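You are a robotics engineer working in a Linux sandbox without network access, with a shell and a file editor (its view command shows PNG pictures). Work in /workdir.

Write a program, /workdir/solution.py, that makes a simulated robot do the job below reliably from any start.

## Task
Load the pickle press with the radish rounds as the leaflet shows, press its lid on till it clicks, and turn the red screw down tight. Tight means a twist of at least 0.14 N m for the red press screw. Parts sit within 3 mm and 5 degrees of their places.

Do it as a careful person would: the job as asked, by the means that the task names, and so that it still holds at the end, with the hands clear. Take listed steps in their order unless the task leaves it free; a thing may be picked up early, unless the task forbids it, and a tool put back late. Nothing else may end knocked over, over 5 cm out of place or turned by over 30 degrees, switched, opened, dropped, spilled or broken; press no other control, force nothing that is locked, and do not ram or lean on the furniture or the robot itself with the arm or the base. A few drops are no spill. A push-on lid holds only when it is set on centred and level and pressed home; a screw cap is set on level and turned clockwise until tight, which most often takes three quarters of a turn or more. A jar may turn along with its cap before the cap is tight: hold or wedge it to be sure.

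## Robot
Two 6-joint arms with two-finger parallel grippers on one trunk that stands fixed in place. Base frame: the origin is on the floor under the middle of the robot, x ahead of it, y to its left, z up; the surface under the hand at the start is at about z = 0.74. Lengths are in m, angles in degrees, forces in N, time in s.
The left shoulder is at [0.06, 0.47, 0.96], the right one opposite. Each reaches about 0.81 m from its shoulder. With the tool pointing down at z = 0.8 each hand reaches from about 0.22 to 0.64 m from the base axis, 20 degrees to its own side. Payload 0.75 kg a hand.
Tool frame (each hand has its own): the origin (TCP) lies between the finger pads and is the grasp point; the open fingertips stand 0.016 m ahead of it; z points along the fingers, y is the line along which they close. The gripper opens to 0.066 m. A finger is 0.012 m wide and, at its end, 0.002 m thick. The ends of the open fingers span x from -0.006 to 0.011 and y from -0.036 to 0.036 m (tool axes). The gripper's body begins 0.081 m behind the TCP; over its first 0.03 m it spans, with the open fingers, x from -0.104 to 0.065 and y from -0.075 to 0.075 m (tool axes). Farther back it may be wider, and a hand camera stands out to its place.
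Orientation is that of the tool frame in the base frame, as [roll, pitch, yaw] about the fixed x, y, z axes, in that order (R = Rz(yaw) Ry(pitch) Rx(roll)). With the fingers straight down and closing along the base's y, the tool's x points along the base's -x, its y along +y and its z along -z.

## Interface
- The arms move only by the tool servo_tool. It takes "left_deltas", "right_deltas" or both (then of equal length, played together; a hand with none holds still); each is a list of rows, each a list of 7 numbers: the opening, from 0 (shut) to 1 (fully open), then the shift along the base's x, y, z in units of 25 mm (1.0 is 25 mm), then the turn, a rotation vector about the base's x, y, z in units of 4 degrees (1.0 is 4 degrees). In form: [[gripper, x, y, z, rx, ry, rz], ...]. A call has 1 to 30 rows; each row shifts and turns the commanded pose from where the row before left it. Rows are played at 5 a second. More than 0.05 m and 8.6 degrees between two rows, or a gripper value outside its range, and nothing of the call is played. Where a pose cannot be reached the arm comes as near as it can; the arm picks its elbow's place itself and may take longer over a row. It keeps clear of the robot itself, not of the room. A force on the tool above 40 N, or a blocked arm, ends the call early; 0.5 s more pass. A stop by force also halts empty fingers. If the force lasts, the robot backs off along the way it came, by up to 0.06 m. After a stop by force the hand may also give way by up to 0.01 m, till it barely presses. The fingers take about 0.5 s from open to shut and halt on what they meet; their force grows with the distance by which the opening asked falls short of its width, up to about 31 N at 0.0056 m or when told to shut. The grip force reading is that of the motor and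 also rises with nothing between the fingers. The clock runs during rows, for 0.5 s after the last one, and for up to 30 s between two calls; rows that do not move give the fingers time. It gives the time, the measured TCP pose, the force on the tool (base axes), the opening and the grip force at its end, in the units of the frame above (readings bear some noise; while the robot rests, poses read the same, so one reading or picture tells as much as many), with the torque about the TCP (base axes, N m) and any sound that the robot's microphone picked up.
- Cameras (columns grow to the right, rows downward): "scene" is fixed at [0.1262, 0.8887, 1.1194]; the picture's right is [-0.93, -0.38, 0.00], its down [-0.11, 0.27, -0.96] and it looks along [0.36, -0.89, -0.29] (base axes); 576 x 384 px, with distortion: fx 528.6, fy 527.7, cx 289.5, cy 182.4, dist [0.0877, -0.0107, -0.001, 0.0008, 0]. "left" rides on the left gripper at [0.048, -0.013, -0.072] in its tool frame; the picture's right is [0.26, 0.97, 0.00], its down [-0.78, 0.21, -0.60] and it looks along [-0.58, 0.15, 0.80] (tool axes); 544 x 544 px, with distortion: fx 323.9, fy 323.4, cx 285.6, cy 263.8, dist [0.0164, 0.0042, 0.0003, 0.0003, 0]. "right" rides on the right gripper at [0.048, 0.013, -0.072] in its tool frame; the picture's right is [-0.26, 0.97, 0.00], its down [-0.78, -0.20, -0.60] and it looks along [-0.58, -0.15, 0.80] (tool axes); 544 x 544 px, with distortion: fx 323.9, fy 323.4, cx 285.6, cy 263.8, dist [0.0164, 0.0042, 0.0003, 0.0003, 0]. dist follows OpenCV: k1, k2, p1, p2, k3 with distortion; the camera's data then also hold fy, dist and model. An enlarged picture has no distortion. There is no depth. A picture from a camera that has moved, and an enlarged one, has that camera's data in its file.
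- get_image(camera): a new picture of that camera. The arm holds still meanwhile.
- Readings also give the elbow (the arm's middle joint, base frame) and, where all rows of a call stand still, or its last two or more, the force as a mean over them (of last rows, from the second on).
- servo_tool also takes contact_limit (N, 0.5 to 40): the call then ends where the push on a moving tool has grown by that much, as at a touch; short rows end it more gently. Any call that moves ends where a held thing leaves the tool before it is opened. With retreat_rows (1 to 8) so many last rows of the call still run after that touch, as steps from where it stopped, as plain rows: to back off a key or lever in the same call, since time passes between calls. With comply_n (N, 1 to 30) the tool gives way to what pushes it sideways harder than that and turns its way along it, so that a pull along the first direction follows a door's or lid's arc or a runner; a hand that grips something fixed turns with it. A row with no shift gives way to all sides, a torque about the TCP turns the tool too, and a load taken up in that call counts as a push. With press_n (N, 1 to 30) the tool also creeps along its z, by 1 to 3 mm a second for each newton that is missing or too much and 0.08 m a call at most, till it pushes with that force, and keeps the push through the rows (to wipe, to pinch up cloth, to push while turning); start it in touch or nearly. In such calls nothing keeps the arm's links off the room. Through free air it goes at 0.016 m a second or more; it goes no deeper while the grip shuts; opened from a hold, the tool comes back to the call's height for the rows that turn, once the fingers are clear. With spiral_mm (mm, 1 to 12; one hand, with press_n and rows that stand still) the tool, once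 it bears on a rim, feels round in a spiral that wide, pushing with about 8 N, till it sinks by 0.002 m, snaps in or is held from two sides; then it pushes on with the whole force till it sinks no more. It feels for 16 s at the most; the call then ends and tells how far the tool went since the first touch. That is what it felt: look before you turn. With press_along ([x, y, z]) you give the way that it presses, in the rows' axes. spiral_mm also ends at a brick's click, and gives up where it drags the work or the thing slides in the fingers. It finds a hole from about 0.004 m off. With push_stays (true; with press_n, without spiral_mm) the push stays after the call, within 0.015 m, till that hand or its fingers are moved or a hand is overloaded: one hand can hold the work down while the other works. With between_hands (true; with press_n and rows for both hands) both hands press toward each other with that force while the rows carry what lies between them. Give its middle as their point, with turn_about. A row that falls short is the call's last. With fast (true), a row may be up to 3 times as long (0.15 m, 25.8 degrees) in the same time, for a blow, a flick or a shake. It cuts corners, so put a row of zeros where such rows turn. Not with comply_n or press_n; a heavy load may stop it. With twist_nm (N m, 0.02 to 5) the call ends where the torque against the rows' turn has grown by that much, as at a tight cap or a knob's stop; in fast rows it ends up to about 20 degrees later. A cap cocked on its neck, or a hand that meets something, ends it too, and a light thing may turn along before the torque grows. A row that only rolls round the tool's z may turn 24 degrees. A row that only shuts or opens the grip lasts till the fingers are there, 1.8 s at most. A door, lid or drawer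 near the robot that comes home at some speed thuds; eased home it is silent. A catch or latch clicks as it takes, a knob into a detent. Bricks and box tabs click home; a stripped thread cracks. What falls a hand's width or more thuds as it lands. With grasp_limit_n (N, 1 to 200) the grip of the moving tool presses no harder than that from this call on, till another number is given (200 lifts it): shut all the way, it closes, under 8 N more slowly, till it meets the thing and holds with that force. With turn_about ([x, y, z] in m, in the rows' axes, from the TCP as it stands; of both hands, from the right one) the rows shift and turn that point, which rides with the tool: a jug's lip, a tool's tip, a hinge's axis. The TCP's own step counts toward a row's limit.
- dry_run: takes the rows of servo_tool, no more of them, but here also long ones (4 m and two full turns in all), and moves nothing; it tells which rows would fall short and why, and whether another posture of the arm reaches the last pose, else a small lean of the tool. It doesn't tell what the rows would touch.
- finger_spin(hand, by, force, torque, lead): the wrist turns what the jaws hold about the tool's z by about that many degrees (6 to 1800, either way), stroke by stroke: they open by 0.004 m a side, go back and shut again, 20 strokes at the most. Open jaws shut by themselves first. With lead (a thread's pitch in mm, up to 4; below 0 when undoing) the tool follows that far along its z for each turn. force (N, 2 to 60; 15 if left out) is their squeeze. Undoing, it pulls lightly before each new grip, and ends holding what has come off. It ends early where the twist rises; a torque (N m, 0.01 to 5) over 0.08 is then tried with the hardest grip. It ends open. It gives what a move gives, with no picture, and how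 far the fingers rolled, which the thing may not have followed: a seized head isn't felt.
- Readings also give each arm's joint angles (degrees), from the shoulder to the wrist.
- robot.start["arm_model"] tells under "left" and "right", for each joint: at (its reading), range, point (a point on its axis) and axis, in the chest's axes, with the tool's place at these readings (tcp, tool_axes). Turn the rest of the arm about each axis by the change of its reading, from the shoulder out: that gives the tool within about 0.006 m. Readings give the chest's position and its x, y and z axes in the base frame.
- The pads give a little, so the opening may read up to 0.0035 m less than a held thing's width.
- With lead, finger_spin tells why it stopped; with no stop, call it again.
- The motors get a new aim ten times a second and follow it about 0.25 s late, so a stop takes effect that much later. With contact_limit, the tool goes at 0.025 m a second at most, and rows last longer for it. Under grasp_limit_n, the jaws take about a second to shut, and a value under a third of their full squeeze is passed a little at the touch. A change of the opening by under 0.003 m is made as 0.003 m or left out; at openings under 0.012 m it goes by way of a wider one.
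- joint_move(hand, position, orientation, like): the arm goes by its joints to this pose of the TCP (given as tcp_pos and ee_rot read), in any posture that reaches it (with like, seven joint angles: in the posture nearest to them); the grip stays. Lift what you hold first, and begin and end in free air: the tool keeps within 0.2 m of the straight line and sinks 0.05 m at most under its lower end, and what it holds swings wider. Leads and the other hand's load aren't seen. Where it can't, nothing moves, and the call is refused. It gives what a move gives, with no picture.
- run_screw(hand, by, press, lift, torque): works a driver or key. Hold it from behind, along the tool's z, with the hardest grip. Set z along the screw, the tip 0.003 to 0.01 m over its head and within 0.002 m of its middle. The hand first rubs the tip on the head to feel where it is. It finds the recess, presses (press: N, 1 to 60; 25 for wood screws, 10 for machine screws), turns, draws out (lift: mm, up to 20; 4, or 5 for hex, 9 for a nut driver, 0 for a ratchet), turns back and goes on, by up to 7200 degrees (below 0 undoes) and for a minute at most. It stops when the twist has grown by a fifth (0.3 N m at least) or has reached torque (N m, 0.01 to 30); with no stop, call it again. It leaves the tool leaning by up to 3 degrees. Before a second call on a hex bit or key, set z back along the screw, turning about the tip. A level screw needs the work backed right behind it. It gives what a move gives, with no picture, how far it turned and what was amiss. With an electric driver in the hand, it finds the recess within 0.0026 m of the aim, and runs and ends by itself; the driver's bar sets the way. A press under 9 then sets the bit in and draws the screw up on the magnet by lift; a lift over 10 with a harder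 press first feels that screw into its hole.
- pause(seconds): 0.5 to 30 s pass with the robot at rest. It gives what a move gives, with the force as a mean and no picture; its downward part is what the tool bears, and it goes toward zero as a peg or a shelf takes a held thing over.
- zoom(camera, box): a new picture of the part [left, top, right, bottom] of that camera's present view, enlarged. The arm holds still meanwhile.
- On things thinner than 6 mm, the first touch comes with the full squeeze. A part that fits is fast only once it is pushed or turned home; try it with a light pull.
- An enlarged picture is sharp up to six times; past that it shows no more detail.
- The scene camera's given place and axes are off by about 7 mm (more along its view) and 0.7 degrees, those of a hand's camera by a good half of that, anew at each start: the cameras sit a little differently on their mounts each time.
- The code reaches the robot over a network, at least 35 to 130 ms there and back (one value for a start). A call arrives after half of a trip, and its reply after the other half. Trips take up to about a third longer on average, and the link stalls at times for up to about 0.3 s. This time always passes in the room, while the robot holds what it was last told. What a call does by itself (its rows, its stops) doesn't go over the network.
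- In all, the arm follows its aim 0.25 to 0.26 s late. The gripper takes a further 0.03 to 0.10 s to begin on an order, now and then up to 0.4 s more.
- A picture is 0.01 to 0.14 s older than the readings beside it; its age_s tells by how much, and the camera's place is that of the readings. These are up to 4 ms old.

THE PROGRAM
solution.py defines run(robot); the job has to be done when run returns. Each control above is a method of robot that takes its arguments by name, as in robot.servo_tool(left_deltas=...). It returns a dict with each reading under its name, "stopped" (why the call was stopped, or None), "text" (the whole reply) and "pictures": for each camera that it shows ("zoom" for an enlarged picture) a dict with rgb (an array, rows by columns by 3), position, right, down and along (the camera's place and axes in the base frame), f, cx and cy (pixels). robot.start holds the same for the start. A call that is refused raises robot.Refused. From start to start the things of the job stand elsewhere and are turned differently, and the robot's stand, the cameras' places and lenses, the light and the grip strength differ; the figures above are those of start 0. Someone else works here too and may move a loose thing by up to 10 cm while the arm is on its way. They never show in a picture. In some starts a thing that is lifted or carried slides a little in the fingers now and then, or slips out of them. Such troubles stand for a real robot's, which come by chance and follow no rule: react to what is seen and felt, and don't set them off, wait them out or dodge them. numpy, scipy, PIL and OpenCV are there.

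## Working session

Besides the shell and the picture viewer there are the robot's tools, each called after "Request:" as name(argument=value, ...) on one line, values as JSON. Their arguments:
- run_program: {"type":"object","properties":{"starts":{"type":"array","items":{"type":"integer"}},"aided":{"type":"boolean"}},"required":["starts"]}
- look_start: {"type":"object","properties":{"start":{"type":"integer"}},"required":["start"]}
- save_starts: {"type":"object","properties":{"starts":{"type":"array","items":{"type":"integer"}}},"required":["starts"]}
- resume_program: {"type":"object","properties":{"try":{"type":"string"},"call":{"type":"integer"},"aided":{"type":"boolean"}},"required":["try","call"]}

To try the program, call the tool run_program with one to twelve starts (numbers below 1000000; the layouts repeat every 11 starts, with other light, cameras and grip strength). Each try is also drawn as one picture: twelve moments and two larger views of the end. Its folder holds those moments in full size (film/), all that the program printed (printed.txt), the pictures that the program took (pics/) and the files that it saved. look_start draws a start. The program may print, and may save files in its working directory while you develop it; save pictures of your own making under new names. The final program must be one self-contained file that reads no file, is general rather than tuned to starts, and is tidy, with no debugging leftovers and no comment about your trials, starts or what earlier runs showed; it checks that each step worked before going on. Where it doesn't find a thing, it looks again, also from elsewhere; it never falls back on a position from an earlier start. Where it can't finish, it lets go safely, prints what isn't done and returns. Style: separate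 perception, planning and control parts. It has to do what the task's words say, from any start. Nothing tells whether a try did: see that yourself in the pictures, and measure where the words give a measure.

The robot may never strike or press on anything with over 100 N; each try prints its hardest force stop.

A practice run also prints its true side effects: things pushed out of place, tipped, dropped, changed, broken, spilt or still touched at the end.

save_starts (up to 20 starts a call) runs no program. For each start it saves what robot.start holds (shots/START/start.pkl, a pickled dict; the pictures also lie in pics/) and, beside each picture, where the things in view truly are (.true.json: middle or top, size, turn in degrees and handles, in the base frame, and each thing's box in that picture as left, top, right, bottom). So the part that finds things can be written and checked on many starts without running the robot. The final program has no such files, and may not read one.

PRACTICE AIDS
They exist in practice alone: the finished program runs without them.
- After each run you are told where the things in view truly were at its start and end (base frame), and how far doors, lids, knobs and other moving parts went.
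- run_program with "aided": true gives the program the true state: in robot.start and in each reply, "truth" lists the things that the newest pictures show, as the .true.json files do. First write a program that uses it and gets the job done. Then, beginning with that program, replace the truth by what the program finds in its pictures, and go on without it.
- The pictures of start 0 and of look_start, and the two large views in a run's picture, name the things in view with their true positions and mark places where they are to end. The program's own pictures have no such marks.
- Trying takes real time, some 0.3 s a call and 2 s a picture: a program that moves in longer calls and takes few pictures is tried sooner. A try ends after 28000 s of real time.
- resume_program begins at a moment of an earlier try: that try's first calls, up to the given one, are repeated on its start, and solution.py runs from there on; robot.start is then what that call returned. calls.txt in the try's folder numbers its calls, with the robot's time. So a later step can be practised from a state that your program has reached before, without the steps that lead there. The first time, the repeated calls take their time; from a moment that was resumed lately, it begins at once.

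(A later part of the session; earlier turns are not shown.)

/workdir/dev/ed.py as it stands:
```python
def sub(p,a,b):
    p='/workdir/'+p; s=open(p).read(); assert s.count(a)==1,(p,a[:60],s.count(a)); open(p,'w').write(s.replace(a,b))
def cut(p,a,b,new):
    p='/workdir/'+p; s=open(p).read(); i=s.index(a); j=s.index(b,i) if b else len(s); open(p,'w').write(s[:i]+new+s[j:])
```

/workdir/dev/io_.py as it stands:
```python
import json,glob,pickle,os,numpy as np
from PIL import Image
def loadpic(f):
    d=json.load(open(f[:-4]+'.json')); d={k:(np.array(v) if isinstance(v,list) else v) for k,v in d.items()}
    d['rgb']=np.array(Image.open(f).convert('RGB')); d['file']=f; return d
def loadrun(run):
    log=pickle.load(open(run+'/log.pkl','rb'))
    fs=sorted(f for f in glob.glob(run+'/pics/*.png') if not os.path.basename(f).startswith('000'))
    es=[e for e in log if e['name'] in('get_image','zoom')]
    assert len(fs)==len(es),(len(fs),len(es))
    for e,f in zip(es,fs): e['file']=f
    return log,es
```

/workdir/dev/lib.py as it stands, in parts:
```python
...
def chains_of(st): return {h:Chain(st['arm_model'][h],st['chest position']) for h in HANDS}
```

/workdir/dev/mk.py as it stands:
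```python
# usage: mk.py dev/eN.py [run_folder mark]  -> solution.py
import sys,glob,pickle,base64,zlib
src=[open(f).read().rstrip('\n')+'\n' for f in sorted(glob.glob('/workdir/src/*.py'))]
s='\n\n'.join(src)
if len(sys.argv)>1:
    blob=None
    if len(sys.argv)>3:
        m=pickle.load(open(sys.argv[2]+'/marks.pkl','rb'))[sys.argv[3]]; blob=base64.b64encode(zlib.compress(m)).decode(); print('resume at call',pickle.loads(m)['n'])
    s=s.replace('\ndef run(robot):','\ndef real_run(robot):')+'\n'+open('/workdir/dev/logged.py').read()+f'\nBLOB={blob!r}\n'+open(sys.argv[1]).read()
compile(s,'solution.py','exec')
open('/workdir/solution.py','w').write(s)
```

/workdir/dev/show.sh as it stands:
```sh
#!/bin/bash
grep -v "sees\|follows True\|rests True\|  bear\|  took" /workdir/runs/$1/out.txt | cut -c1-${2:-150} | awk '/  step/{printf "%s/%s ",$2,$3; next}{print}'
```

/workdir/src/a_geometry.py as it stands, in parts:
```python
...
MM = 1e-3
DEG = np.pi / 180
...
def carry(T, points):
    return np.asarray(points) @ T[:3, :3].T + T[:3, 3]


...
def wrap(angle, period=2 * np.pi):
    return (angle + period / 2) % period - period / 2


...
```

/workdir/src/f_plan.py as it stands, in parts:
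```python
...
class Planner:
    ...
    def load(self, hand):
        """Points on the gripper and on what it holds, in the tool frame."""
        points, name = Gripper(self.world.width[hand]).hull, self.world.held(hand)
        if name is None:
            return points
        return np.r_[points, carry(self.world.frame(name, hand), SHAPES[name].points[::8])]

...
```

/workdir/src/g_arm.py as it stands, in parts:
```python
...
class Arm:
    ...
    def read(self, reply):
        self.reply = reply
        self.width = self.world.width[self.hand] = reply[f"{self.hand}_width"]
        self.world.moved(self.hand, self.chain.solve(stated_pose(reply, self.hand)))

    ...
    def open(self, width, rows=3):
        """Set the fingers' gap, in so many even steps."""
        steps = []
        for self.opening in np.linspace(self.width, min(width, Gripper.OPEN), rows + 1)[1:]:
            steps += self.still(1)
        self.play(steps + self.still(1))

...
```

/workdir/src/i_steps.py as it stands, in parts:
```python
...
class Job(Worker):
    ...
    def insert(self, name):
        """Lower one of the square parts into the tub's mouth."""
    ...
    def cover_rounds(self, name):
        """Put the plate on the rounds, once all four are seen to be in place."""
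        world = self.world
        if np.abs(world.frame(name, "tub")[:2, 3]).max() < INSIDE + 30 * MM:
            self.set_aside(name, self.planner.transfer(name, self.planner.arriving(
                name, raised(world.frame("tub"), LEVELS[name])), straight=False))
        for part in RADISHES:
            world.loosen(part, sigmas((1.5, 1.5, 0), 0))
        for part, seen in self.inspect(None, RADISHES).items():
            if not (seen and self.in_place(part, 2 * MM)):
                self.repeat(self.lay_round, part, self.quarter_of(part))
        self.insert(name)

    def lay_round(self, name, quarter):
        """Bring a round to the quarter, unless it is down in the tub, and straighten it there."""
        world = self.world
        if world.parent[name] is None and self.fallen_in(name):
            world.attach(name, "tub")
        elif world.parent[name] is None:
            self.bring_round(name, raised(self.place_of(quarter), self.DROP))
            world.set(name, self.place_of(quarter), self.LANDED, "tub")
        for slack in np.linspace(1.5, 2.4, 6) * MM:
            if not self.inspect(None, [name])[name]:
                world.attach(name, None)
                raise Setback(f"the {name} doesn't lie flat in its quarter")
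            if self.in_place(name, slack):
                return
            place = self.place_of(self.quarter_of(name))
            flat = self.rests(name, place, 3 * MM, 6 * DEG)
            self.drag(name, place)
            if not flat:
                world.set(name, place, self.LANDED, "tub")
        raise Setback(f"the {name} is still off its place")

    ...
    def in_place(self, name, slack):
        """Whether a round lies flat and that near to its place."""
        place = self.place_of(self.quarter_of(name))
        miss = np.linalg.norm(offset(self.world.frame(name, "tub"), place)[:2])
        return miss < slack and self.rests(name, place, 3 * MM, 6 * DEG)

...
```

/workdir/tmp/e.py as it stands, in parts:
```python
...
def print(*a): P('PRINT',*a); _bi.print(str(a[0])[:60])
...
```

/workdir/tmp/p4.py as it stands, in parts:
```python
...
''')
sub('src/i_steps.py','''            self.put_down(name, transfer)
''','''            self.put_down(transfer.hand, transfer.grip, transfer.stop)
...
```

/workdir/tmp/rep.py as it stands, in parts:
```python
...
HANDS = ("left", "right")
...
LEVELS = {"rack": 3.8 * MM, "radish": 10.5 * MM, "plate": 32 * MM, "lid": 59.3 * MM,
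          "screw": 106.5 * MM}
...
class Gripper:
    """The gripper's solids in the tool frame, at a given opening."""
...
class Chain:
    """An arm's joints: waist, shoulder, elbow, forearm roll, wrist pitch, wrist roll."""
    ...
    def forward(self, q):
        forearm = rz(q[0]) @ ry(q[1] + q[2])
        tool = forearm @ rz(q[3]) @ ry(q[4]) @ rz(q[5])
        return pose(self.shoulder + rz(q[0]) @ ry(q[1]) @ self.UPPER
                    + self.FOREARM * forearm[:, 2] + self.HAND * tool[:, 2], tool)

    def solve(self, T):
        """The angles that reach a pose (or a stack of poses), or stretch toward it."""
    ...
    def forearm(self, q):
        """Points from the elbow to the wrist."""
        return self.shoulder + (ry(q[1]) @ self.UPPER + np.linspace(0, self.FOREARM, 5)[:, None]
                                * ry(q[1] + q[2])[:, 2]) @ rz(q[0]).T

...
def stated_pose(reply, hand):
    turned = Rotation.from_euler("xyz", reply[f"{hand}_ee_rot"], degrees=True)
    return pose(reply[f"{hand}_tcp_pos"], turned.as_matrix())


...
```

```bash
cd /workdir && export OMP_NUM_THREADS=1; cat dev/lib.py; cat > tmp/g.py <<'E'
exec(open('/workdir/dev/lib.py').read())
import glob
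def dense(ch,q,w):
    T=ch.forward(q); pts=[Gripper(w).hull]
    for lo,hi in Gripper.BODY: pts.append(np.stack(np.meshgrid(*[np.linspace(a,b,5) for a,b in zip(lo,hi)]),-1).reshape(-1,3))
    f=ch.forearm(q); return carry(T,np.concatenate(pts)), np.linspace(f[0],f[-1],20), np.r_[carry(T,Gripper(w).hull),f]
rows=[]
for run in sorted(glob.glob('runs/038*')+glob.glob('runs/040*')+glob.glob('runs/043*')):
    log=pickle.load(open(run+'/log.pkl','rb')); st=log[0]; ch={h:Chain(st['arm_model'][h],st['chest position']) for h in HANDS}; best=(9,)
    for e in log[1:]:
        if e['name']!='servo_tool': continue
        S=[dense(ch[h],ch[h].solve(stated_pose(e,h)),e[h+'_width']) for h in HANDS]
        d=lambda a,b:cKDTree(a).query(b)[0].min()
        r=(d(S[0][2],S[1][2]),d(S[0][0],S[1][0]),min(d(S[0][0],S[1][1]),d(S[0][1],S[1][0])),e['n'])
        if any('other arm' in str(v) for k,v in e.items() if k!='text'): print('  MEET',run[-3:],np.round(r,3))
        best=min(best,r)
    print(run[-3:],np.round(best,3),end=' | ')
E
python3 tmp/g.py
```

```text
import sys,pickle,json,time,glob,os
sys.path.insert(0,'/workdir/dev')
from PIL import Image
from io_ import loadpic
for f_ in sorted(glob.glob('/workdir/src/*.py')): exec(compile(open(f_).read(),f_,'exec'))
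np.set_printoptions(precision=2,suppress=True,linewidth=200)
def toolT(st,h): return pose(st[h+'_tcp_pos'],Rotation.from_euler('xyz',st[h+'_ee_rot'],degrees=True).as_matrix())
def loadlog(run):
    log=pickle.load(open(run+'/log.pkl','rb'))
    fs=sorted(f for f in glob.glob(run+'/pics/*.png') if not os.path.basename(f).startswith('000'))
    es=[e for e in log if e['name'] in('get_image','zoom')]
    for e,f in zip(es,fs): e['file']=f
    return log
def chains_of(st): return {h:Chain(st['arm_model'][h],st['chest position']) for h in HANDS}
138 [ 0.06  0.06  0.14 28.  ] | 139 [  0.02   0.01   0.06 306.  ] |   MEET 140 [  0.02   0.01   0.04 276.  ]
  MEET 140 [  0.01   0.01   0.03 290.  ]
  MEET 140 [  0.01   0.01   0.03 292.  ]
140 [  0.01   0.01   0.04 289.  ] | 141 [ 0.04  0.04  0.14 30.  ] | 142 [ 0.04  0.04  0.15 41.  ] | 143 [ 0.03  0.03  0.14 29.  ] | 144 [  0.04   0.04   0.13 513.  ] | 145 [ 0.03  0.03  0.14 29.  ] | 146 [ 0.06  0.06  0.17 30.  ] | 147 [  0.03   0.01   0.04 287.  ] | 148 [ 0.05  0.05  0.14 28.  ] | 151 [  0.08   0.08   0.13 394.  ] | 152 [  0.08   0.08   0.13 399.  ] | 153 [ 0.07  0.07  0.12 29.  ] | 154 [ 0.07  0.07  0.11 30.  ] | 155 [ 0.09  0.08  0.13 29.  ] | 156 [ 0.08  0.08  0.13 33.  ] | 157 [  0.1    0.1    0.15 181.  ] | 158 [  0.07   0.07   0.13 408.  ] | 159 [ 0.09  0.08  0.12 32.  ] | 160 [ 0.09  0.09  0.15 33.  ] | 161 [  0.08   0.08   0.12 258.  ] | 163 [  0.09   0.07   0.09 272.  ] | 165 [ 0.07  0.07  0.12 40.  ] | 166 [  0.09   0.1    0.09 241.  ] | 168 [  0.09   0.08   0.16 306.  ] | 
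```

```bash
cd /workdir && python3 - <<'E'
import sys; sys.path.insert(0,'/workdir/dev')
from ed import *
sub('src/i_steps.py','np.linspace(1.5, 2.4, 6) * MM','np.linspace(1.2, 2.4, 7) * MM')
sub('src/i_steps.py','self.in_place(part, 2 * MM)','self.in_place(part, 1.7 * MM)')
E
python3 dev/mk.py dev/full.py
```

```text
(no output)
```

Request:
run_program(starts=[170,181,192], aided=true)

```text
start 170: the program ran to its end; ended at 1062 s after 510 calls; force stops 0; side effects: none; picture: runs/045_start170/film.png
truly, at the start (base frame, m): pickle press tub middle [0.453, -0.055, 0.773], turned -90.0 degrees; drain rack middle [0.312, -0.057, 0.753], turned -80.0 degrees; pressure plate middle [0.297, 0.082, 0.751], turned -99.0 degrees; radish round middle [0.317, -0.179, 0.759], turned 179.0 degrees; radish round middle [0.383, -0.182, 0.759], turned -9.0 degrees; radish round middle [0.56, -0.09, 0.751], turned 122.0 degrees; radish round middle [0.582, -0.16, 0.751], turned 82.0 degrees; pickle press lid middle [0.442, 0.088, 0.757], turned -92.0 degrees; red press screw middle [0.558, -0.029, 0.761], turned -121.0 degrees; steel tea infuser middle [0.283, -0.28, 0.762], turned -90.0 degrees; blue guest cup middle [0.423, -0.28, 0.773], turned -90.0 degrees; tea ball middle [0.353, -0.28, 0.751], turned -90.0 degrees; radish dish middle [0.378, -0.178, 0.744], turned -84.0 degrees; wooden saucer middle [0.523, -0.28, 0.746], turned -90.0 degrees; screw holder middle [0.565, 0.02, 0.755], turned -90.0 degrees; pink napkin middle [0.367, -0.48, 0.746], its own corners [[0.253, -0.389, 0.744], [0.266, -0.633, 0.753], [0.369, -0.406, 0.745], [0.502, -0.374, 0.744]], 66% lying open
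truly, at the end (base frame, m): pickle press tub middle [0.457, -0.044, 0.773], turned -94.0 degrees; drain rack middle [0.457, -0.045, 0.756], turned -94.0 degrees; pressure plate middle [0.457, -0.045, 0.783], turned -4.0 degrees; radish round middle [0.43, -0.016, 0.761], turned -161.0 degrees; radish round middle [0.426, -0.071, 0.761], turned -128.0 degrees; radish round middle [0.486, -0.021, 0.761], turned 130.0 degrees; pickle press lid middle [0.457, -0.044, 0.816], turned 176.0 degrees; red press screw middle [0.457, -0.044, 0.824], turned -174.0 degrees; steel tea infuser middle [0.283, -0.28, 0.762], turned -90.0 degrees; pink napkin middle [0.367, -0.48, 0.746], its own corners [[0.253, -0.389, 0.744], [0.266, -0.633, 0.753], [0.369, -0.406, 0.745], [0.502, -0.374, 0.744]], 66% lying open; tea ball middle [0.353, -0.28, 0.751], turned -90.0 degrees; blue guest cup middle [0.423, -0.28, 0.773], turned -90.0 degrees; radish dish middle [0.378, -0.178, 0.744], turned -84.0 degrees; wooden saucer middle [0.523, -0.28, 0.746], turned -90.0 degrees
the plate is not where it was; trying again
the screw is not where it was; trying again
The press is loaded, its lid has clicked and the screw is ti

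start 181: the program ran to its end; ended at 1036 s after 496 calls; force stops 0; side effects: none; picture: runs/045_start181/film.png
truly, at the start (base frame, m): pickle press tub middle [0.453, -0.055, 0.773], turned -90.0 degrees; drain rack middle [0.312, -0.057, 0.753], turned -80.0 degrees; pressure plate middle [0.297, 0.082, 0.751], turned -99.0 degrees; radish round middle [0.317, -0.179, 0.759], turned 179.0 degrees; radish round middle [0.383, -0.182, 0.759], turned -9.0 degrees; radish round middle [0.56, -0.09, 0.751], turned 122.0 degrees; radish round middle [0.582, -0.16, 0.751], turned 82.0 degrees; pickle press lid middle [0.442, 0.088, 0.757], turned -92.0 degrees; red press screw middle [0.558, -0.029, 0.761], turned -121.0 degrees; screw holder middle [0.565, 0.02, 0.755], turned -90.0 degrees; steel tea infuser middle [0.283, -0.28, 0.762], turned -90.0 degrees; radish dish middle [0.378, -0.178, 0.744], turned -84.0 degrees; tea ball middle [0.353, -0.28, 0.751], turned -90.0 degrees; blue guest cup middle [0.423, -0.28, 0.773], turned -90.0 degrees; wooden saucer middle [0.523, -0.28, 0.746], turned -90.0 degrees
truly, at the end (base frame, m): pickle press tub middle [0.452, -0.067, 0.773], turned -88.0 degrees; drain rack middle [0.453, -0.066, 0.756], turned -89.0 degrees; pressure plate middle [0.452, -0.067, 0.783], turned -179.0 degrees; radish round middle [0.425, -0.095, 0.761], turned 61.0 degrees; radish round middle [0.424, -0.04, 0.761], turned -1.0 degrees; radish round middle [0.481, -0.094, 0.761], turned 6.0 degrees; pickle press lid middle [0.452, -0.067, 0.816], turned -178.0 degrees; red press screw middle [0.452, -0.067, 0.823], turned -118.0 degrees; steel tea infuser middle [0.283, -0.28, 0.762], turned -90.0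 degrees; pink napkin middle [0.367, -0.48, 0.746], its own corners [[0.253, -0.389, 0.744], [0.266, -0.633, 0.753], [0.369, -0.406, 0.745], [0.502, -0.374, 0.744]], 66% lying open; tea ball middle [0.353, -0.28, 0.751], turned -90.0 degrees; blue guest cup middle [0.423, -0.28, 0.773], turned -90.0 degrees; radish dish middle [0.378, -0.178, 0.744], turned -84.0 degrees; wooden saucer middle [0.523, -0.28, 0.746], turned -90.0 degrees; blue cup lid middle [0.62, -0.31, 0.755], turned -90.0 degrees
the rack is not where it was; trying again
The press is loaded, its lid has clicked and the screw is ti

start 192: the program ran to its end; ended at 1110 s after 568 calls; force stops 0; side effects: none; picture: runs/045_start192/film.png
truly, at the start (base frame, m): pickle press tub middle [0.453, -0.055, 0.773], turned -90.0 degrees; drain rack middle [0.312, -0.057, 0.753], turned -80.0 degrees; pressure plate middle [0.297, 0.082, 0.751], turned -99.0 degrees; radish round middle [0.317, -0.179, 0.759], turned 179.0 degrees; radish round middle [0.383, -0.182, 0.759], turned -9.0 degrees; radish round middle [0.56, -0.09, 0.751], turned 122.0 degrees; radish round middle [0.582, -0.16, 0.751], turned 82.0 degrees; pickle press lid middle [0.442, 0.088, 0.757], turned -92.0 degrees; red press screw middle [0.558, -0.029, 0.761], turned -121.0 degrees; blue guest cup middle [0.423, -0.28, 0.773], turned -90.0 degrees; tea ball middle [0.353, -0.28, 0.751], turned -90.0 degrees; steel tea infuser middle [0.283, -0.28, 0.762], turned -90.0 degrees; radish dish middle [0.378, -0.178, 0.744], turned -84.0 degrees; wooden saucer middle [0.523, -0.28, 0.746], turned -90.0 degrees; screw holder middle [0.565, 0.02, 0.755], turned -90.0 degrees; blue cup lid middle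 [0.62, -0.31, 0.755], turned -90.0 degrees
truly, at the end (base frame, m): pickle press tub middle [0.451, -0.057, 0.773], turned -93.0 degrees; drain rack middle [0.451, -0.057, 0.756], turned -94.0 degrees; pressure plate middle [0.452, -0.056, 0.783], turned 176.0 degrees; radish round middle [0.421, -0.083, 0.761], turned 54.0 degrees; radish round middle [0.426, -0.027, 0.761], turned -14.0 degrees; radish round middle [0.478, -0.086, 0.761], turned -26.0 degrees; pickle press lid middle [0.451, -0.057, 0.816], turned 177.0 degrees; red press screw middle [0.451, -0.057, 0.823], turned -138.0 degrees; steel tea infuser middle [0.283, -0.28, 0.762], turned -90.0 degrees; pink napkin middle [0.367, -0.48, 0.746], its own corners [[0.253, -0.389, 0.744], [0.266, -0.633, 0.753], [0.369, -0.406, 0.745], [0.502, -0.374, 0.744]], 66% lying open; tea ball middle [0.353, -0.28, 0.751], turned -90.0 degrees; blue guest cup middle [0.423, -0.28, 0.773], turned -90.0 degrees; radish dish middle [0.378, -0.178, 0.744], turned -84.0 degrees; wooden saucer middle [0.523, -0.28, 0.746], turned -90.0 degrees; blue cup lid middle [0.62, -0.31, 0.755], turned -90.0 degrees
The press is loaded, its lid has clicked and the screw is ti
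```

```bash
cd /workdir; export OMP_NUM_THREADS=1; python3 dev/fin.py runs/045_start* ; dev/show.sh 045_start170 170 | grep -A14 "MARK lay_out" | head -30; for s in 170 181 192; do dev/show.sh 045_start$s 400 | tail -6 | cut -c1-400; done; grep -c "out of reach" runs/045*/out.txt
```

```text
170 early [1.5 1.2 1.  1.4] late [1.5 0.9 1.  1.7] from rack [1.3 0.6 0.7 1.5] shift [-0.  -0.4] rack [-0.2  0. ] [-0.3 -0.1] drags 2
181 early [0.4 0.7 1.8 1.1] late [0.6 0.7 1.4 0.9] from rack [0.7 1.7 2.  1.6] shift [0.1 0.3] rack [0.7 0.5] [0.9 0.9] drags 3
192 early [0.6 0.8 1.5 0.2] late [0.5 1.2 1.6 0.1] from rack [0.8 0.3 0.9 0.8] shift [0.1 0.2] rack [0.4 0.6] [0.4 0.8] drags 3
MARK lay_out screw call 233
MARK insert lid call 233
[233] TAKE lid 1.1 left lid head 20 vert 25 
[260]   inspect {'lid': True} [array([ -0. ,   0. ,  59.5,   0.2,  -0.5, -90. ])]
MARK press_lid lid call 260
  [267] servo_tool {'heard': 'snap'}
MARK stand_screw screw call 269
[269] TAKE screw 14.2 left faces head -119 vert 43 stop
[281] PUT_DOWN left
[288] TAKE screw 2.0 left screw head -150 vert 35 
PRINT the screw is not where it was; trying again
[290] LET_GO
[292] RELOCATE screw
[294] TAKE screw 2.6 left screw head 90 vert 22 
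[320]   inspect {'screw': True} [array([  0. ,   0. , 106.8,  -0. ,  -0.6,   0.3])]
  [492] servo_tool {'stopped': 'stopped in row 14 (right hand): the torque grew by the amount asked; the commanded pose is now the measured one', 'stopped in row 14 (right hand)': 'the torque grew by the amount asked; the commanded pose is now the measured one'}
[492]   roll 98 38 stopped in row 14 (right hand): the torque grew by the amount asked; the commanded pose is now the measured one -0.22 [-3.8, -3.9, -0.3] z 98.6 tub [457.6 -46.9  -1.2]
37.9/0.37 38.1/0.43 38.7/0.45 38.8/0.43 38.9/0.35 39.3/0.54 [500]   stroke True 39 0.54
PRINT The press is loaded, its lid has clicked and the screw is tight.
[505] LET_GO
END 510
[482]   roll 35 -76 None 0.13 [3.0, 2.5, 24.9] z 97.3 tub [454.3 -66.7   2.2]
[483]   roll 35 -41 None 0.36 [-6.5, -6.9, 20.2] z 97.3 tub [454.3 -66.7   2.2]
-40.8/0.33 -40.3/0.50 [486]   stroke True -40 0.5
PRINT The press is loaded, its lid has clicked and the screw is tight.
[491] LET_GO
END 496
[533]   roll 35 -71 None 0.17 [-8.8, -8.0, 19.3] z 97.4 tub [449.5 -55.1  -1.6]
[534]   roll 35 -37 None 0.33 [3.9, 4.2, 23.9] z 97.4 tub [449.5 -55.1  -1.6]
-35.7/0.36 -35.3/0.32 -34.5/0.35 -33.6/0.35 -32.5/0.35 -32.2/0.36 -31.5/0.36 -30.6/0.38 -29.7/0.38 -29.6/0.35 -28.3/0.39 -28.0/0.38 -27.2/0.37 -26.7/0.34 -25.9/0.36 -25.3/0.40 -24.5/0.45 -24.4/0.44 -24.2/0.65 [558]   stroke True -24 0.65
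PRINT The press is loaded, its lid has clicked and the screw is tight.
[563] LET_GO
END 568
runs/045_start170/out.txt:0
runs/045_start181/out.txt:0
runs/045_start192/out.txt:0
```

```bash
cd /workdir && export OMP_NUM_THREADS=1; cat > dev/tight.py <<'E'
# usage: tight.py runs...  the screw's way down (aided): turns in all, last estimate, last readings
exec(open('/workdir/dev/lib.py').read())
import re
for run in sys.argv[1:]:
    log=pickle.load(open(run+'/log.pkl','rb')); out=open(run+'/out.txt').read()
    m=re.findall(r'MARK tighten screw call (\d+)',out)
    if not m: continue
    a=int(m[0]); ys=[];zs=[];est=[]
    for e in log[a:]:
        tr=lambda n:[t for t in e.get('truth',[]) if t['name']==n]
        if tr('red press screw') and tr('pickle press lid'): s,l=tr('red press screw')[0],tr('pickle press lid')[0]; ys.append(s['yaw']-l['yaw']); zs.append(s['centre'][2])
        if 'est' in e: est.append((e['est']['screw'][0][2,3]-e['est']['lid'][0][2,3]+LEVELS['lid'])/MM)
    d=-np.diff(ys)%360; d[d>340]-=360; cum=np.r_[0,np.cumsum(d)]; zs=np.array(zs)
    at=[int(cum[-1]-cum[np.argmax(zs<z)]) if (zs<z).any() else None for z in(.8255,.8245,.8235)]
    steps=re.findall(r'step \S+ (\S+)',out)[-14:]
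    print(run[-3:],'turned',int(cum[-1]),'rel yaw',int(ys[-1]%360),'z',zs[-1],'since 825/824/823',at,'est',np.round([est[0],est[-1]],1),' '.join(s[1:] for s in steps))
E
python3 dev/tight.py runs/040_start* runs/043_start* runs/045_start*
```

```text
151 turned 2174 rel yaw 196 z 0.823 since 825/824/823 [481, 280, 84] est [107.3  96.4] .37 .33 .41 .38 .39 .35 .38 .33 .40 .35 .39 .33 .46 .49
152 turned 2161 rel yaw 89 z 0.823 since 825/824/823 [479, 279, 84] est [107.   96.3] .39 .42 .44 .39 .42 .43 .38 .40 .40 .41 .41 .39 .41 .60
153 turned 2174 rel yaw 76 z 0.823 since 825/824/823 [488, 288, 92] est [107.3  96.5] 0.10 .33 .35 .25 .32 .22 .26 .21 .24 .36 .38 .09 .39 .47
154 turned 2160 rel yaw 180 z 0.823 since 825/824/823 [469, 268, 71] est [107.   96.5] .13 .15 .12 .12 .14 .08 .13 .15 .16 .13 .17 .10 .35 .48
155 turned 2175 rel yaw 285 z 0.823 since 825/824/823 [465, 271, 75] est [106.7  96.5] .11 .15 .14 .15 .13 .02 .11 .12 .12 .10 .12 .09 .41 .61
156 turned 2175 rel yaw 225 z 0.823 since 825/824/823 [512, 313, 117] est [107.2  96.4] .19 .18 .18 .16 .16 .14 .20 .15 .15 .36 .41 .39 .38 .48
157 turned 2175 rel yaw 135 z 0.823 since 825/824/823 [478, 277, 81] est [106.8  96.3] .37 .42 .37 .35 .40 .37 .38 .38 .36 .38 .41 .35 .44 .49
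158 turned 2174 rel yaw 226 z 0.823 since 825/824/823 [520, 320, 124] est [107.4  96.4] .32 .32 .39 .37 .37 .38 .38 .39 .35 .36 .34 .39 .40 .59
159 turned 2159 rel yaw 61 z 0.823 since 825/824/823 [502, 302, 107] est [107.2  96.6] .12 .13 .32 .30 .28 .09 .12 .36 .36 0.19 .23 .40 .46 .65
160 turned 2161 rel yaw 0 z 0.823 since 825/824/823 [506, 305, 109] est [107.2  96.3] .18 .15 .16 .18 .19 .18 .20 .19 .19 .17 .20 .17 .15 .52
161 turned 2160 rel yaw 61 z 0.823 since 825/824/823 [504, 298, 102] est [107.3  96.3] .10 .09 .16 .31 .34 .27 .39 .14 .30 .34 .13 0.10 .33 .56
163 turned 2159 rel yaw 90 z 0.823 since 825/824/823 [480, 276, 80] est [107.1  96.4] .25 .36 .40 .39 .22 .40 .43 .40 .24 .40 .42 .43 .24 .57
165 turned 2160 rel yaw 180 z 0.823 since 825/824/823 [469, 295, 120] est [107.4  96.5] .11 .16 .14 .14 .16 .15 .10 .12 .18 .16 .17 .33 .39 .54
166 turned 2160 rel yaw 300 z 0.823 since 825/824/823 [450, 250, 53] est [107.   96.4] .32 .34 .35 .35 .35 .34 .36 .32 .35 .36 .35 .36 .42 .59
168 turned 2175 rel yaw 256 z 0.823 since 825/824/823 [483, 283, 87] est [107.2  96.5] .32 .37 .42 .38 .28 .33 .36 .38 .38 .37 .37 .42 .32 .55
170 turned 1910 rel yaw 10 z 0.824 since 825/824/823 [254, 0, None] est [106.7  97.7] .13 .12 .14 .14 .15 .14 .14 .13 .37 .43 .45 .43 .35 .54
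181 turned 2160 rel yaw 60 z 0.823 since 825/824/823 [501, 300, 104] est [107.1  96.5] .09 .12 .16 .13 .09 .19 .15 .11 .11 .11 .13 .15 .33 .50
192 turned 2175 rel yaw 45 z 0.823 since 825/824/823 [424, 316, 119] est [107.1  96.4] .36 .36 .38 .38 .35 .39 .38 .37 .34 .36 .40 .45 .44 .65
```

```bash
cd /workdir && export OMP_NUM_THREADS=1; cat > dev/tight2.py <<'E'
exec(open('/workdir/dev/lib.py').read())
import re
N=int(sys.argv[1])
for run in sys.argv[2:]:
    log=pickle.load(open(run+'/log.pkl','rb')); out=open(run+'/out.txt').read(); ch=chains_of(log[0])
    b=int(re.findall(r'\[(\d+)\]   stroke True',out)[-1]); h='left' if 'left_deltas' in log[b]['args'] else 'right'; print(run,h,'(call wrist twist screw-lid tub)')
    L=[]
    for e in log[b-N:b+3]:
        tr=lambda n:[t for t in e.get('truth',[]) if t['name']==n][0]
        s,l=tr('red press screw'),tr('pickle press lid')
        L.append('%d %.1f %.2f %d %d'%(e['n'],ch[h].solve(stated_pose(e,h))[5]/DEG,e[h+'_wrist_torque'][2],(s['yaw']-l['yaw'])%360,l['yaw']))
    print(' | '.join(L))
E
python3 dev/tight2.py 20 runs/045_start170 runs/040_start152 runs/043_start166 runs/045_start192; python3 dev/tight2.py 6 runs/040_start154 runs/040_start160 runs/045_start181 runs/040_start155; python3 - <<'E'
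import pickle
log=pickle.load(open('/workdir/runs/045_start170/log.pkl','rb'))
for n in (491,492,493,500): e=log[n]; print(n,{k:e[k] for k in e if k.endswith(('tcp_pos','force','torque','width','elbow'))})
E
```

```text
runs/045_start170 right (call wrist twist screw-lid tub)
480 -149.4 0.00 166 179 | 481 -149.4 0.14 166 179 | 482 -149.4 -0.06 166 179 | 483 -149.3 -0.01 166 179 | 484 -149.3 -0.04 166 179 | 485 -149.3 -0.04 166 179 | 486 -149.1 0.05 165 179 | 487 -147.9 0.15 166 179 | 488 -146.8 0.14 165 179 | 489 -145.6 0.14 164 179 | 490 -144.1 0.13 162 179 | 491 -46.2 0.22 85 178 | 492 35.9 -0.22 10 177 | 493 35.7 -0.30 10 177 | 494 36.0 0.37 10 177 | 495 36.2 0.43 10 177 | 496 36.8 0.45 9 177 | 497 36.9 0.43 9 177 | 498 36.7 -0.17 10 176 | 499 37.0 0.35 10 176 | 500 37.4 0.54 10 176 | 501 37.4 -0.06 10 176 | 502 37.2 -0.09 10 176
runs/040_start152 left (call wrist twist screw-lid tub)
636 -73.6 0.44 95 -91 | 637 -73.5 0.37 95 -91 | 638 -73.4 0.04 95 -91 | 639 -72.8 0.41 95 -92 | 640 -72.3 0.39 95 -92 | 641 -71.9 0.42 94 -92 | 642 -71.5 0.44 94 -92 | 643 -71.4 0.02 94 -92 | 644 -70.8 0.39 93 -92 | 645 -70.2 0.42 93 -92 | 646 -69.7 0.43 92 -92 | 647 -69.6 0.38 92 -92 | 648 -69.5 0.05 92 -92 | 649 -69.2 0.40 92 -92 | 650 -68.7 0.40 91 -92 | 651 -68.2 0.41 91 -92 | 652 -67.4 0.41 90 -92 | 653 -67.4 0.08 90 -92 | 654 -66.3 0.39 90 -92 | 655 -66.2 0.41 89 -92 | 656 -66.0 0.60 89 -92 | 657 -66.1 0.08 89 -92 | 658 -66.1 0.02 89 -92
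runs/043_start166 right (call wrist twist screw-lid tub)
510 -107.8 0.32 309 -6 | 511 -107.7 0.03 309 -6 | 512 -107.0 0.33 308 -6 | 513 -106.4 0.31 308 -6 | 514 -105.7 0.32 307 -6 | 515 -104.4 0.34 307 -7 | 516 -104.4 0.00 307 -7 | 517 -103.7 0.35 306 -7 | 518 -103.1 0.35 305 -7 | 519 -102.3 0.35 305 -7 | 520 -101.8 0.34 304 -7 | 521 -101.8 -0.02 304 -7 | 522 -101.1 0.36 303 -7 | 523 -100.3 0.32 303 -7 | 524 -99.8 0.35 302 -7 | 525 -99.0 0.36 301 -7 | 526 -99.1 0.04 301 -7 | 527 -98.4 0.35 301 -7 | 528 -97.7 0.36 300 -7 | 529 -97.1 0.42 300 -8 | 530 -96.8 0.59 300 -8 | 531 -96.9 -0.06 300 -8 | 532 -96.9 0.02 300 -8
runs/045_start192 right (call wrist twist screw-lid tub)
538 -36.8 0.35 54 178 | 539 -35.9 0.35 53 178 | 540 -35.8 0.02 53 178 | 541 -34.9 0.35 52 178 | 542 -34.5 0.36 52 178 | 543 -33.9 0.36 51 178 | 544 -33.0 0.38 50 178 | 545 -33.0 0.18 50 178 | 546 -32.0 0.38 49 178 | 547 -32.0 0.35 49 178 | 548 -30.7 0.39 48 178 | 549 -30.4 0.38 48 178 | 550 -30.3 0.23 49 177 | 551 -29.5 0.37 48 177 | 552 -29.0 0.34 47 177 | 553 -28.2 0.36 47 177 | 554 -27.6 0.40 46 177 | 555 -27.5 0.05 46 177 | 556 -26.8 0.45 45 177 | 557 -26.7 0.44 45 177 | 558 -26.6 0.65 45 177 | 559 -26.6 0.03 45 177 | 560 -26.6 0.00 45 177
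runs/040_start154 left (call wrist twist screw-lid tub)
758 -140.4 0.17 248 178 | 759 -138.8 0.10 246 178 | 760 -104.1 0.11 211 178 | 761 -71.0 -0.36 180 178 | 762 -71.6 -0.26 181 178 | 763 -71.2 0.35 180 178 | 764 -71.0 0.48 180 178 | 765 -71.5 -0.20 180 178 | 766 -71.5 -0.03 180 178
runs/040_start160 right (call wrist twist screw-lid tub)
679 -140.7 0.17 100 179 | 680 -105.8 0.17 65 179 | 681 -70.9 0.16 31 179 | 682 -39.5 -0.32 0 179 | 683 -39.8 -0.18 1 179 | 684 -39.7 0.15 0 179 | 685 -39.0 0.52 0 179 | 686 -39.3 -0.19 0 179 | 687 -39.3 -0.06 0 179
runs/045_start181 right (call wrist twist screw-lid tub)
480 -147.6 0.15 160 -178 | 481 -112.8 0.12 125 -178 | 482 -77.9 0.13 90 -178 | 483 -43.6 0.36 60 -178 | 484 -43.7 0.17 60 -178 | 485 -43.0 0.33 60 -178 | 486 -42.5 0.50 60 -178 | 487 -42.4 0.06 59 -178 | 488 -42.2 0.11 60 -178
runs/040_start155 right (call wrist twist screw-lid tub)
774 -149.6 0.12 352 -6 | 775 -148.6 0.09 350 -6 | 776 -113.4 0.12 315 -6 | 777 -82.1 -0.06 285 -7 | 778 -82.3 -0.04 285 -7 | 779 -82.0 0.41 285 -7 | 780 -81.7 0.61 285 -7 | 781 -81.9 -0.01 285 -7 | 782 -81.9 -0.02 285 -7
491 {'left_tcp_pos': [0.2682, 0.4162, 1.0059], 'left_force': [-0.2, 0.5, 0.3], 'left_mean force': [-0.44, 0.17, 0.08], 'left_wrist_torque': [-0.02, 0.0, -0.01], 'left_width': 0.0655, 'left_grip_force': 0.1, 'left_elbow': [-0.1031, 0.542, 1.209], 'right_tcp_pos': [0.4558, -0.0571, 0.83], 'right_force': [-3.2, -2.9, 13.6], 'right_mean force': [-2.8, -2.91, 13.47], 'right_wrist_torque': [0.03, 0.1, 0.22], 'right_width': 0.0385, 'right_grip_force': 22.2, 'right_elbow': [0.258, -0.2621, 1.0659]}
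492 {'left_tcp_pos': [0.2682, 0.4162, 1.0059], 'left_force': [-0.6, -0.6, 0.3], 'left_wrist_torque': [-0.03, 0.02, -0.02], 'left_width': 0.0655, 'left_grip_force': 0.0, 'left_elbow': [-0.1031, 0.542, 1.209], 'right_tcp_pos': [0.4517, -0.0514, 0.8277], 'right_force': [-3.8, -3.9, -0.3], 'right_wrist_torque': [0.29, -0.1, -0.22], 'right_width': 0.0369, 'right_grip_force': 23.2, 'right_elbow': [0.2568, -0.2589, 1.061]}
493 {'left_tcp_pos': [0.2682, 0.4162, 1.0059], 'left_force': [-0.3, -0.8, 0.3], 'left_mean force': [-0.2, 0.19, 0.08], 'left_wrist_torque': [0.01, -0.03, -0.02], 'left_width': 0.0655, 'left_grip_force': 0.1, 'left_elbow': [-0.1031, 0.542, 1.209], 'right_tcp_pos': [0.452, -0.0514, 0.8275], 'right_force': [-11.1, -11.6, 21.5], 'right_mean force': [3.89, 4.57, 25.18], 'right_wrist_torque': [0.58, -0.46, -0.3], 'right_width': 0.0369, 'right_grip_force': 22.4, 'right_elbow': [0.2571, -0.259, 1.0602]}
500 {'left_tcp_pos': [0.2682, 0.4162, 1.0059], 'left_force': [-0.3, 0.3, 0.6], 'left_mean force': [0.37, -0.18, -0.22], 'left_wrist_torque': [0.01, 0.05, 0.02], 'left_width': 0.0655, 'left_grip_force': 0.0, 'left_elbow': [-0.1031, 0.542, 1.209], 'right_tcp_pos': [0.4517, -0.0505, 0.8276], 'right_force': [-1.6, -2.3, 27.1], 'right_mean force': [-1.65, -3.8, 25.8], 'right_wrist_torque': [0.35, 0.42, 0.54], 'right_width': 0.0369, 'right_grip_force': 22.8, 'right_elbow': [0.258, -0.2591, 1.0581]}
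```

```bash
cd /workdir && export OMP_NUM_THREADS=1; cat > dev/strokes.py <<'E'
# per stroke: width after shut > at the end, wrist turn minus true screw turn, sink of the hand (aided)
exec(open('/workdir/dev/lib.py').read())
import re
for run in sys.argv[1:]:
    log=pickle.load(open(run+'/log.pkl','rb')); out=open(run+'/out.txt').read(); ch=chains_of(log[0])
    ends=[int(x) for x in re.findall(r'\[(\d+)\]   stroke',out)]; L=[]
    for b in ends:
        a=max(e['n'] for e in log[:b] if e['args'].get('grasp_limit_n')==200); h='left' if 'left_deltas' in log[b]['args'] else 'right'
        q=lambda e:ch[h].solve(stated_pose(e,h))[5]/DEG; y=lambda e:[t['yaw'] for t in e['truth'] if t['name']=='red press screw'][0]
        A,B=log[a],log[b]; slip=wrap(q(B)-q(A)+y(B)-y(A),360); turn=wrap(y(log[a-3])-y(A),360)
        L.append('%.0f>%.0f %d %d %.0f'%(A[h+'_width']/MM,B[h+'_width']/MM,turn,slip,(A[h+'_tcp_pos'][2]-B[h+'_tcp_pos'][2])/MM))
    print(run[-3:],'%.0fN'%B[h+'_grip_force'],' | '.join(L))
E
python3 dev/strokes.py runs/040_start* runs/043_start* runs/045_start*
```

```text
151 21N 47>47 0 1 4 | 47>47 0 0 4 | 46>46 0 0 3 | 47>47 0 0 4 | 47>46 0 0 3 | 46>46 0 0 2 | 46>46 0 0 3 | 46>45 0 2 6
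152 26N 46>46 0 0 2 | 46>46 0 0 2 | 46>46 0 0 2 | 46>46 1 0 2 | 46>46 0 0 2 | 46>46 0 0 2 | 46>46 0 0 2 | 46>46 0 1 2
153 19N 47>47 0 1 7 | 47>47 0 0 6 | 47>47 0 0 5 | 47>47 0 0 5 | 47>47 0 0 5 | 47>47 0 0 4 | 47>47 0 0 4 | 47>37 -1 30 22
154 27N 47>47 0 0 2 | 47>47 0 0 2 | 47>47 0 0 2 | 47>47 -1 0 2 | 47>47 -1 0 2 | 47>47 0 0 2 | 47>47 0 0 2 | 47>47 0 1 1
155 31N 46>46 -1 0 3 | 46>46 0 0 1 | 46>46 0 0 2 | 47>46 0 0 2 | 46>46 0 0 2 | 46>46 0 0 2 | 46>46 0 0 2 | 46>46 1 0 1
156 30N 46>46 0 0 2 | 46>46 0 0 3 | 46>46 0 0 2 | 46>46 0 0 2 | 46>46 0 0 3 | 46>46 0 0 3 | 46>46 0 0 2 | 46>46 0 0 2
157 27N 47>47 0 0 4 | 47>47 0 0 2 | 47>47 0 0 2 | 47>47 0 0 3 | 47>47 0 0 2 | 47>47 0 0 2 | 47>47 0 0 2 | 47>47 0 2 2
158 30N 46>46 0 0 2 | 46>46 0 0 2 | 46>46 -1 0 2 | 46>46 -1 0 3 | 46>46 0 0 2 | 46>46 0 0 2 | 46>46 0 0 2 | 46>46 0 0 1
159 21N 47>47 0 0 2 | 47>46 0 0 4 | 47>46 0 0 4 | 47>47 0 0 3 | 46>46 0 0 3 | 47>47 0 0 3 | 47>47 0 0 3 | 47>39 0 20 21
160 31N 46>46 0 0 2 | 47>47 0 0 3 | 46>46 0 0 4 | 46>46 0 0 3 | 46>46 0 0 3 | 46>46 0 0 3 | 46>46 -1 0 3 | 46>46 0 1 3
161 21N 47>47 0 0 2 | 47>47 0 0 2 | 47>47 0 0 2 | 47>47 -1 0 3 | 47>46 0 0 2 | 46>46 0 0 3 | 47>47 0 0 2 | 47>40 0 15 20
163 31N 47>47 0 0 2 | 47>47 0 0 2 | 47>47 0 0 2 | 47>47 0 0 2 | 47>47 0 0 2 | 47>47 0 0 2 | 47>47 0 0 2 | 47>47 0 3 2
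165 31N 47>47 0 0 2 | 47>47 0 0 2 | 47>47 0 0 2 | 47>47 0 0 3 | 47>47 0 0 2 | 47>47 0 0 3 | 47>47 0 0 3 | 47>47 0 1 2
166 31N 46>46 0 0 2 | 46>46 0 0 2 | 46>46 0 0 2 | 46>46 0 0 2 | 46>46 0 0 2 | 46>46 0 0 2 | 46>46 0 0 2 | 46>46 0 0 3
168 31N 46>46 0 0 2 | 46>46 0 0 3 | 46>46 -1 0 2 | 46>46 0 0 3 | 46>46 0 0 3 | 46>46 0 0 2 | 46>46 0 0 2 | 46>46 0 2 2
170 23N 47>46 0 0 5 | 46>46 0 0 3 | 47>47 0 0 4 | 46>46 0 1 4 | 46>46 1 1 3 | 46>46 0 0 4 | 46>37 0 27 21
181 24N 47>47 0 0 2 | 47>47 0 0 2 | 47>47 0 0 2 | 47>47 0 0 2 | 47>47 0 0 3 | 47>47 0 0 2 | 47>47 -1 0 2 | 47>46 -1 5 4
192 31N 47>47 0 0 2 | 47>47 0 0 2 | 47>47 0 0 2 | 47>47 0 0 2 | 47>47 0 0 2 | 47>47 0 0 2 | 47>47 -1 -1 2 | 47>47 -1 0 1
```

```bash
cd /workdir && export OMP_NUM_THREADS=1; cat > tmp/s.py <<'E'
exec(open('/workdir/dev/lib.py').read())
import re
for run in sys.argv[1:]:
    log=pickle.load(open(run+'/log.pkl','rb')); out=open(run+'/out.txt').read(); ch=chains_of(log[0])
    b=int(re.findall(r'\[(\d+)\]   stroke',out)[-1]); a=max(e['n'] for e in log[:b] if e['args'].get('grasp_limit_n')==200); h='left' if 'left_deltas' in log[b]['args'] else 'right'
    print(run,'(wrist twist Fz sink width screw tub)'); L=[]
    for e in log[a:b+1]:
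        tr=lambda n:[t for t in e.get('truth',[]) if t['name']==n][0]
        s,l=tr('red press screw'),tr('pickle press lid')
        L.append('%.0f %.2f %.0f %.0f %.0f %d %d'%(ch[h].solve(stated_pose(e,h))[5]/DEG,e[h+'_wrist_torque'][2],e[h+'_force'][2],(log[a][h+'_tcp_pos'][2]-e[h+'_tcp_pos'][2])/MM,e[h+'_width']/MM,(s['yaw']-l['yaw'])%360,l['yaw']))
    print(' | '.join(L))
E
python3 tmp/s.py runs/045_start170 runs/040_start15[139] runs/040_start161; ls runs/02[5-7]*
```

```text
runs/045_start170 (wrist twist Fz sink width screw tub)
-149 -0.04 0 0 46 166 179 | -149 0.05 22 1 47 165 179 | -148 0.15 22 3 46 166 179 | -147 0.14 21 3 46 165 179 | -146 0.14 22 3 46 164 179 | -144 0.13 20 3 46 162 179 | -46 0.22 14 18 38 85 178 | 36 -0.22 -0 21 37 10 177 | 36 -0.30 22 21 37 10 177 | 36 0.37 23 21 37 10 177 | 36 0.43 27 21 37 10 177 | 37 0.45 25 21 37 9 177 | 37 0.43 22 21 37 9 177 | 37 -0.17 26 21 37 10 176 | 37 0.35 26 21 37 10 176 | 37 0.54 27 21 37 10 176
runs/040_start151 (wrist twist Fz sink width screw tub)
-147 0.13 -0 0 46 280 -88 | -147 0.10 21 1 46 280 -88 | -146 0.13 20 1 46 279 -88 | -145 0.15 24 1 46 278 -88 | -144 0.09 23 1 46 276 -88 | -142 0.15 21 1 46 275 -88 | -107 0.15 22 2 46 240 -88 | -73 0.27 18 3 46 206 -88 | -73 0.11 24 3 46 206 -88 | -72 0.32 22 3 46 205 -88 | -71 0.33 21 3 46 205 -88 | -70 0.26 23 5 46 205 -89 | -69 0.38 24 5 46 204 -89 | -69 0.14 24 5 46 204 -89 | -68 0.35 22 5 46 203 -89 | -68 0.37 25 5 46 203 -89 | -67 0.33 22 5 46 202 -89 | -66 0.41 21 5 46 201 -89 | -66 0.09 26 5 46 201 -89 | -65 0.38 22 5 46 201 -89 | -65 0.39 23 5 46 200 -89 | -64 0.35 22 5 46 200 -89 | -63 0.38 24 5 46 199 -89 | -63 0.13 23 6 46 198 -89 | -62 0.33 22 6 46 198 -89 | -61 0.40 25 6 46 197 -89 | -61 0.35 21 6 46 197 -89 | -60 0.39 21 6 46 197 -90 | -60 0.12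 23 6 46 197 -90 | -59 0.33 21 6 46 196 -90 | -59 0.46 26 6 45 196 -90 | -58 0.49 21 6 45 196 -90
runs/040_start153 (wrist twist Fz sink width screw tub)
-145 0.09 0 0 47 163 -90 | -146 -0.15 22 1 47 163 -90 | -145 0.09 22 2 47 162 -90 | -144 0.05 20 2 47 161 -90 | -143 0.10 21 2 47 160 -90 | -141 0.08 20 3 47 159 -90 | -106 0.11 18 3 47 124 -90 | -71 0.17 19 4 47 91 -91 | -48 -0.12 -0 11 44 75 -91 | -49 -0.13 23 12 44 75 -91 | -48 0.19 24 12 44 75 -91 | -46 -0.10 17 21 41 75 -91 | -46 0.33 16 21 41 75 -91 | -45 0.35 18 21 41 75 -91 | -45 -0.16 25 22 41 75 -91 | -45 0.25 26 22 41 75 -91 | -44 0.32 23 21 41 75 -92 | -44 0.22 26 21 41 75 -92 | -42 0.26 25 22 41 75 -92 | -28 -0.37 1 21 38 75 -92 | -28 -0.21 24 22 38 76 -92 | -27 0.21 23 22 38 75 -92 | -27 0.24 23 22 38 75 -92 | -26 0.36 23 22 37 75 -92 | -25 0.38 24 22 37 75 -92 | -25 -0.29 26 22 37 75 -92 | -25 0.09 24 22 37 75 -92 | -24 0.39 23 22 37 76 -93 | -24 0.47 24 22 37 75 -93
runs/040_start159 (wrist twist Fz sink width screw tub)
-152 -0.01 -0 0 47 168 178 | -152 0.00 24 0 47 168 178 | -151 0.14 21 0 47 167 178 | -149 0.20 22 0 47 165 178 | -148 0.12 20 0 47 164 178 | -147 0.13 21 0 47 163 178 | -112 0.16 19 1 47 128 178 | -77 0.13 24 1 47 93 178 | -43 0.34 22 2 46 61 178 | -43 -0.03 20 2 46 61 178 | -42 0.32 20 3 46 60 178 | -42 0.30 20 3 46 60 178 | -41 0.28 22 4 46 60 178 | -39 0.09 20 5 46 60 178 | -34 -0.24 3 8 45 60 178 | -34 -0.15 24 8 45 60 178 | -34 0.12 23 8 45 60 178 | -33 0.36 26 9 44 60 178 | -32 0.36 22 9 44 60 178 | -30 -0.19 15 18 41 60 178 | -24 -0.32 2 21 39 60 178 | -25 -0.22 27 21 39 61 178 | -25 0.23 23 21 39 61 178 | -24 0.40 24 21 39 61 178 | -24 0.46 25 21 39 60 178 | -23 0.65 21 21 39 60 178
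runs/040_start161 (wrist twist Fz sink width screw tub)
-148 0.11 0 0 47 165 -7 | -149 -0.08 22 0 47 165 -7 | -148 0.15 22 0 47 165 -7 | -146 0.10 21 0 47 163 -7 | -145 0.09 26 0 47 162 -7 | -144 0.16 24 0 47 161 -7 | -109 0.13 24 0 47 126 -7 | -74 0.12 25 1 47 91 -7 | -43 -0.32 2 2 46 61 -7 | -43 -0.08 24 2 46 61 -6 | -43 0.31 22 2 46 61 -6 | -42 0.34 23 2 46 60 -6 | -41 0.27 22 3 46 60 -6 | -40 0.39 21 4 46 60 -6 | -41 -0.33 23 4 46 61 -6 | -40 0.14 23 4 46 60 -6 | -39 0.30 21 4 46 60 -6 | -38 0.34 22 5 46 60 -6 | -37 0.13 21 7 45 60 -6 | -30 -0.10 3 15 42 60 -6 | -31 -0.29 22 16 42 60 -6 | -30 -0.10 22 20 41 60 -6 | -30 0.33 20 20 40 60 -6 | -29 0.56 21 20 40 60 -6
runs/025_start0:
calls.txt
film
film.png
log.pkl
marks.pkl
out.txt
pics
printed.txt
solution.py

runs/026_start0:
calls.txt
film
film.png
log.pkl
marks.pkl
out.txt
pics
printed.txt
solution.py

runs/027_start0:
calls.txt
film
film.png
log.pkl
marks.pkl
out.txt
pics
printed.txt
solution.py

runs/027_start3:
calls.txt
film
film.png
log.pkl
marks.pkl
out.txt
pics
printed.txt
solution.py

runs/027_start5:
calls.txt
film
film.png
log.pkl
marks.pkl
out.txt
pics
printed.txt
solution.py

runs/027_start7:
calls.txt
film
film.png
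log.pkl
marks.pkl
out.txt
pics
printed.txt
solution.py
```

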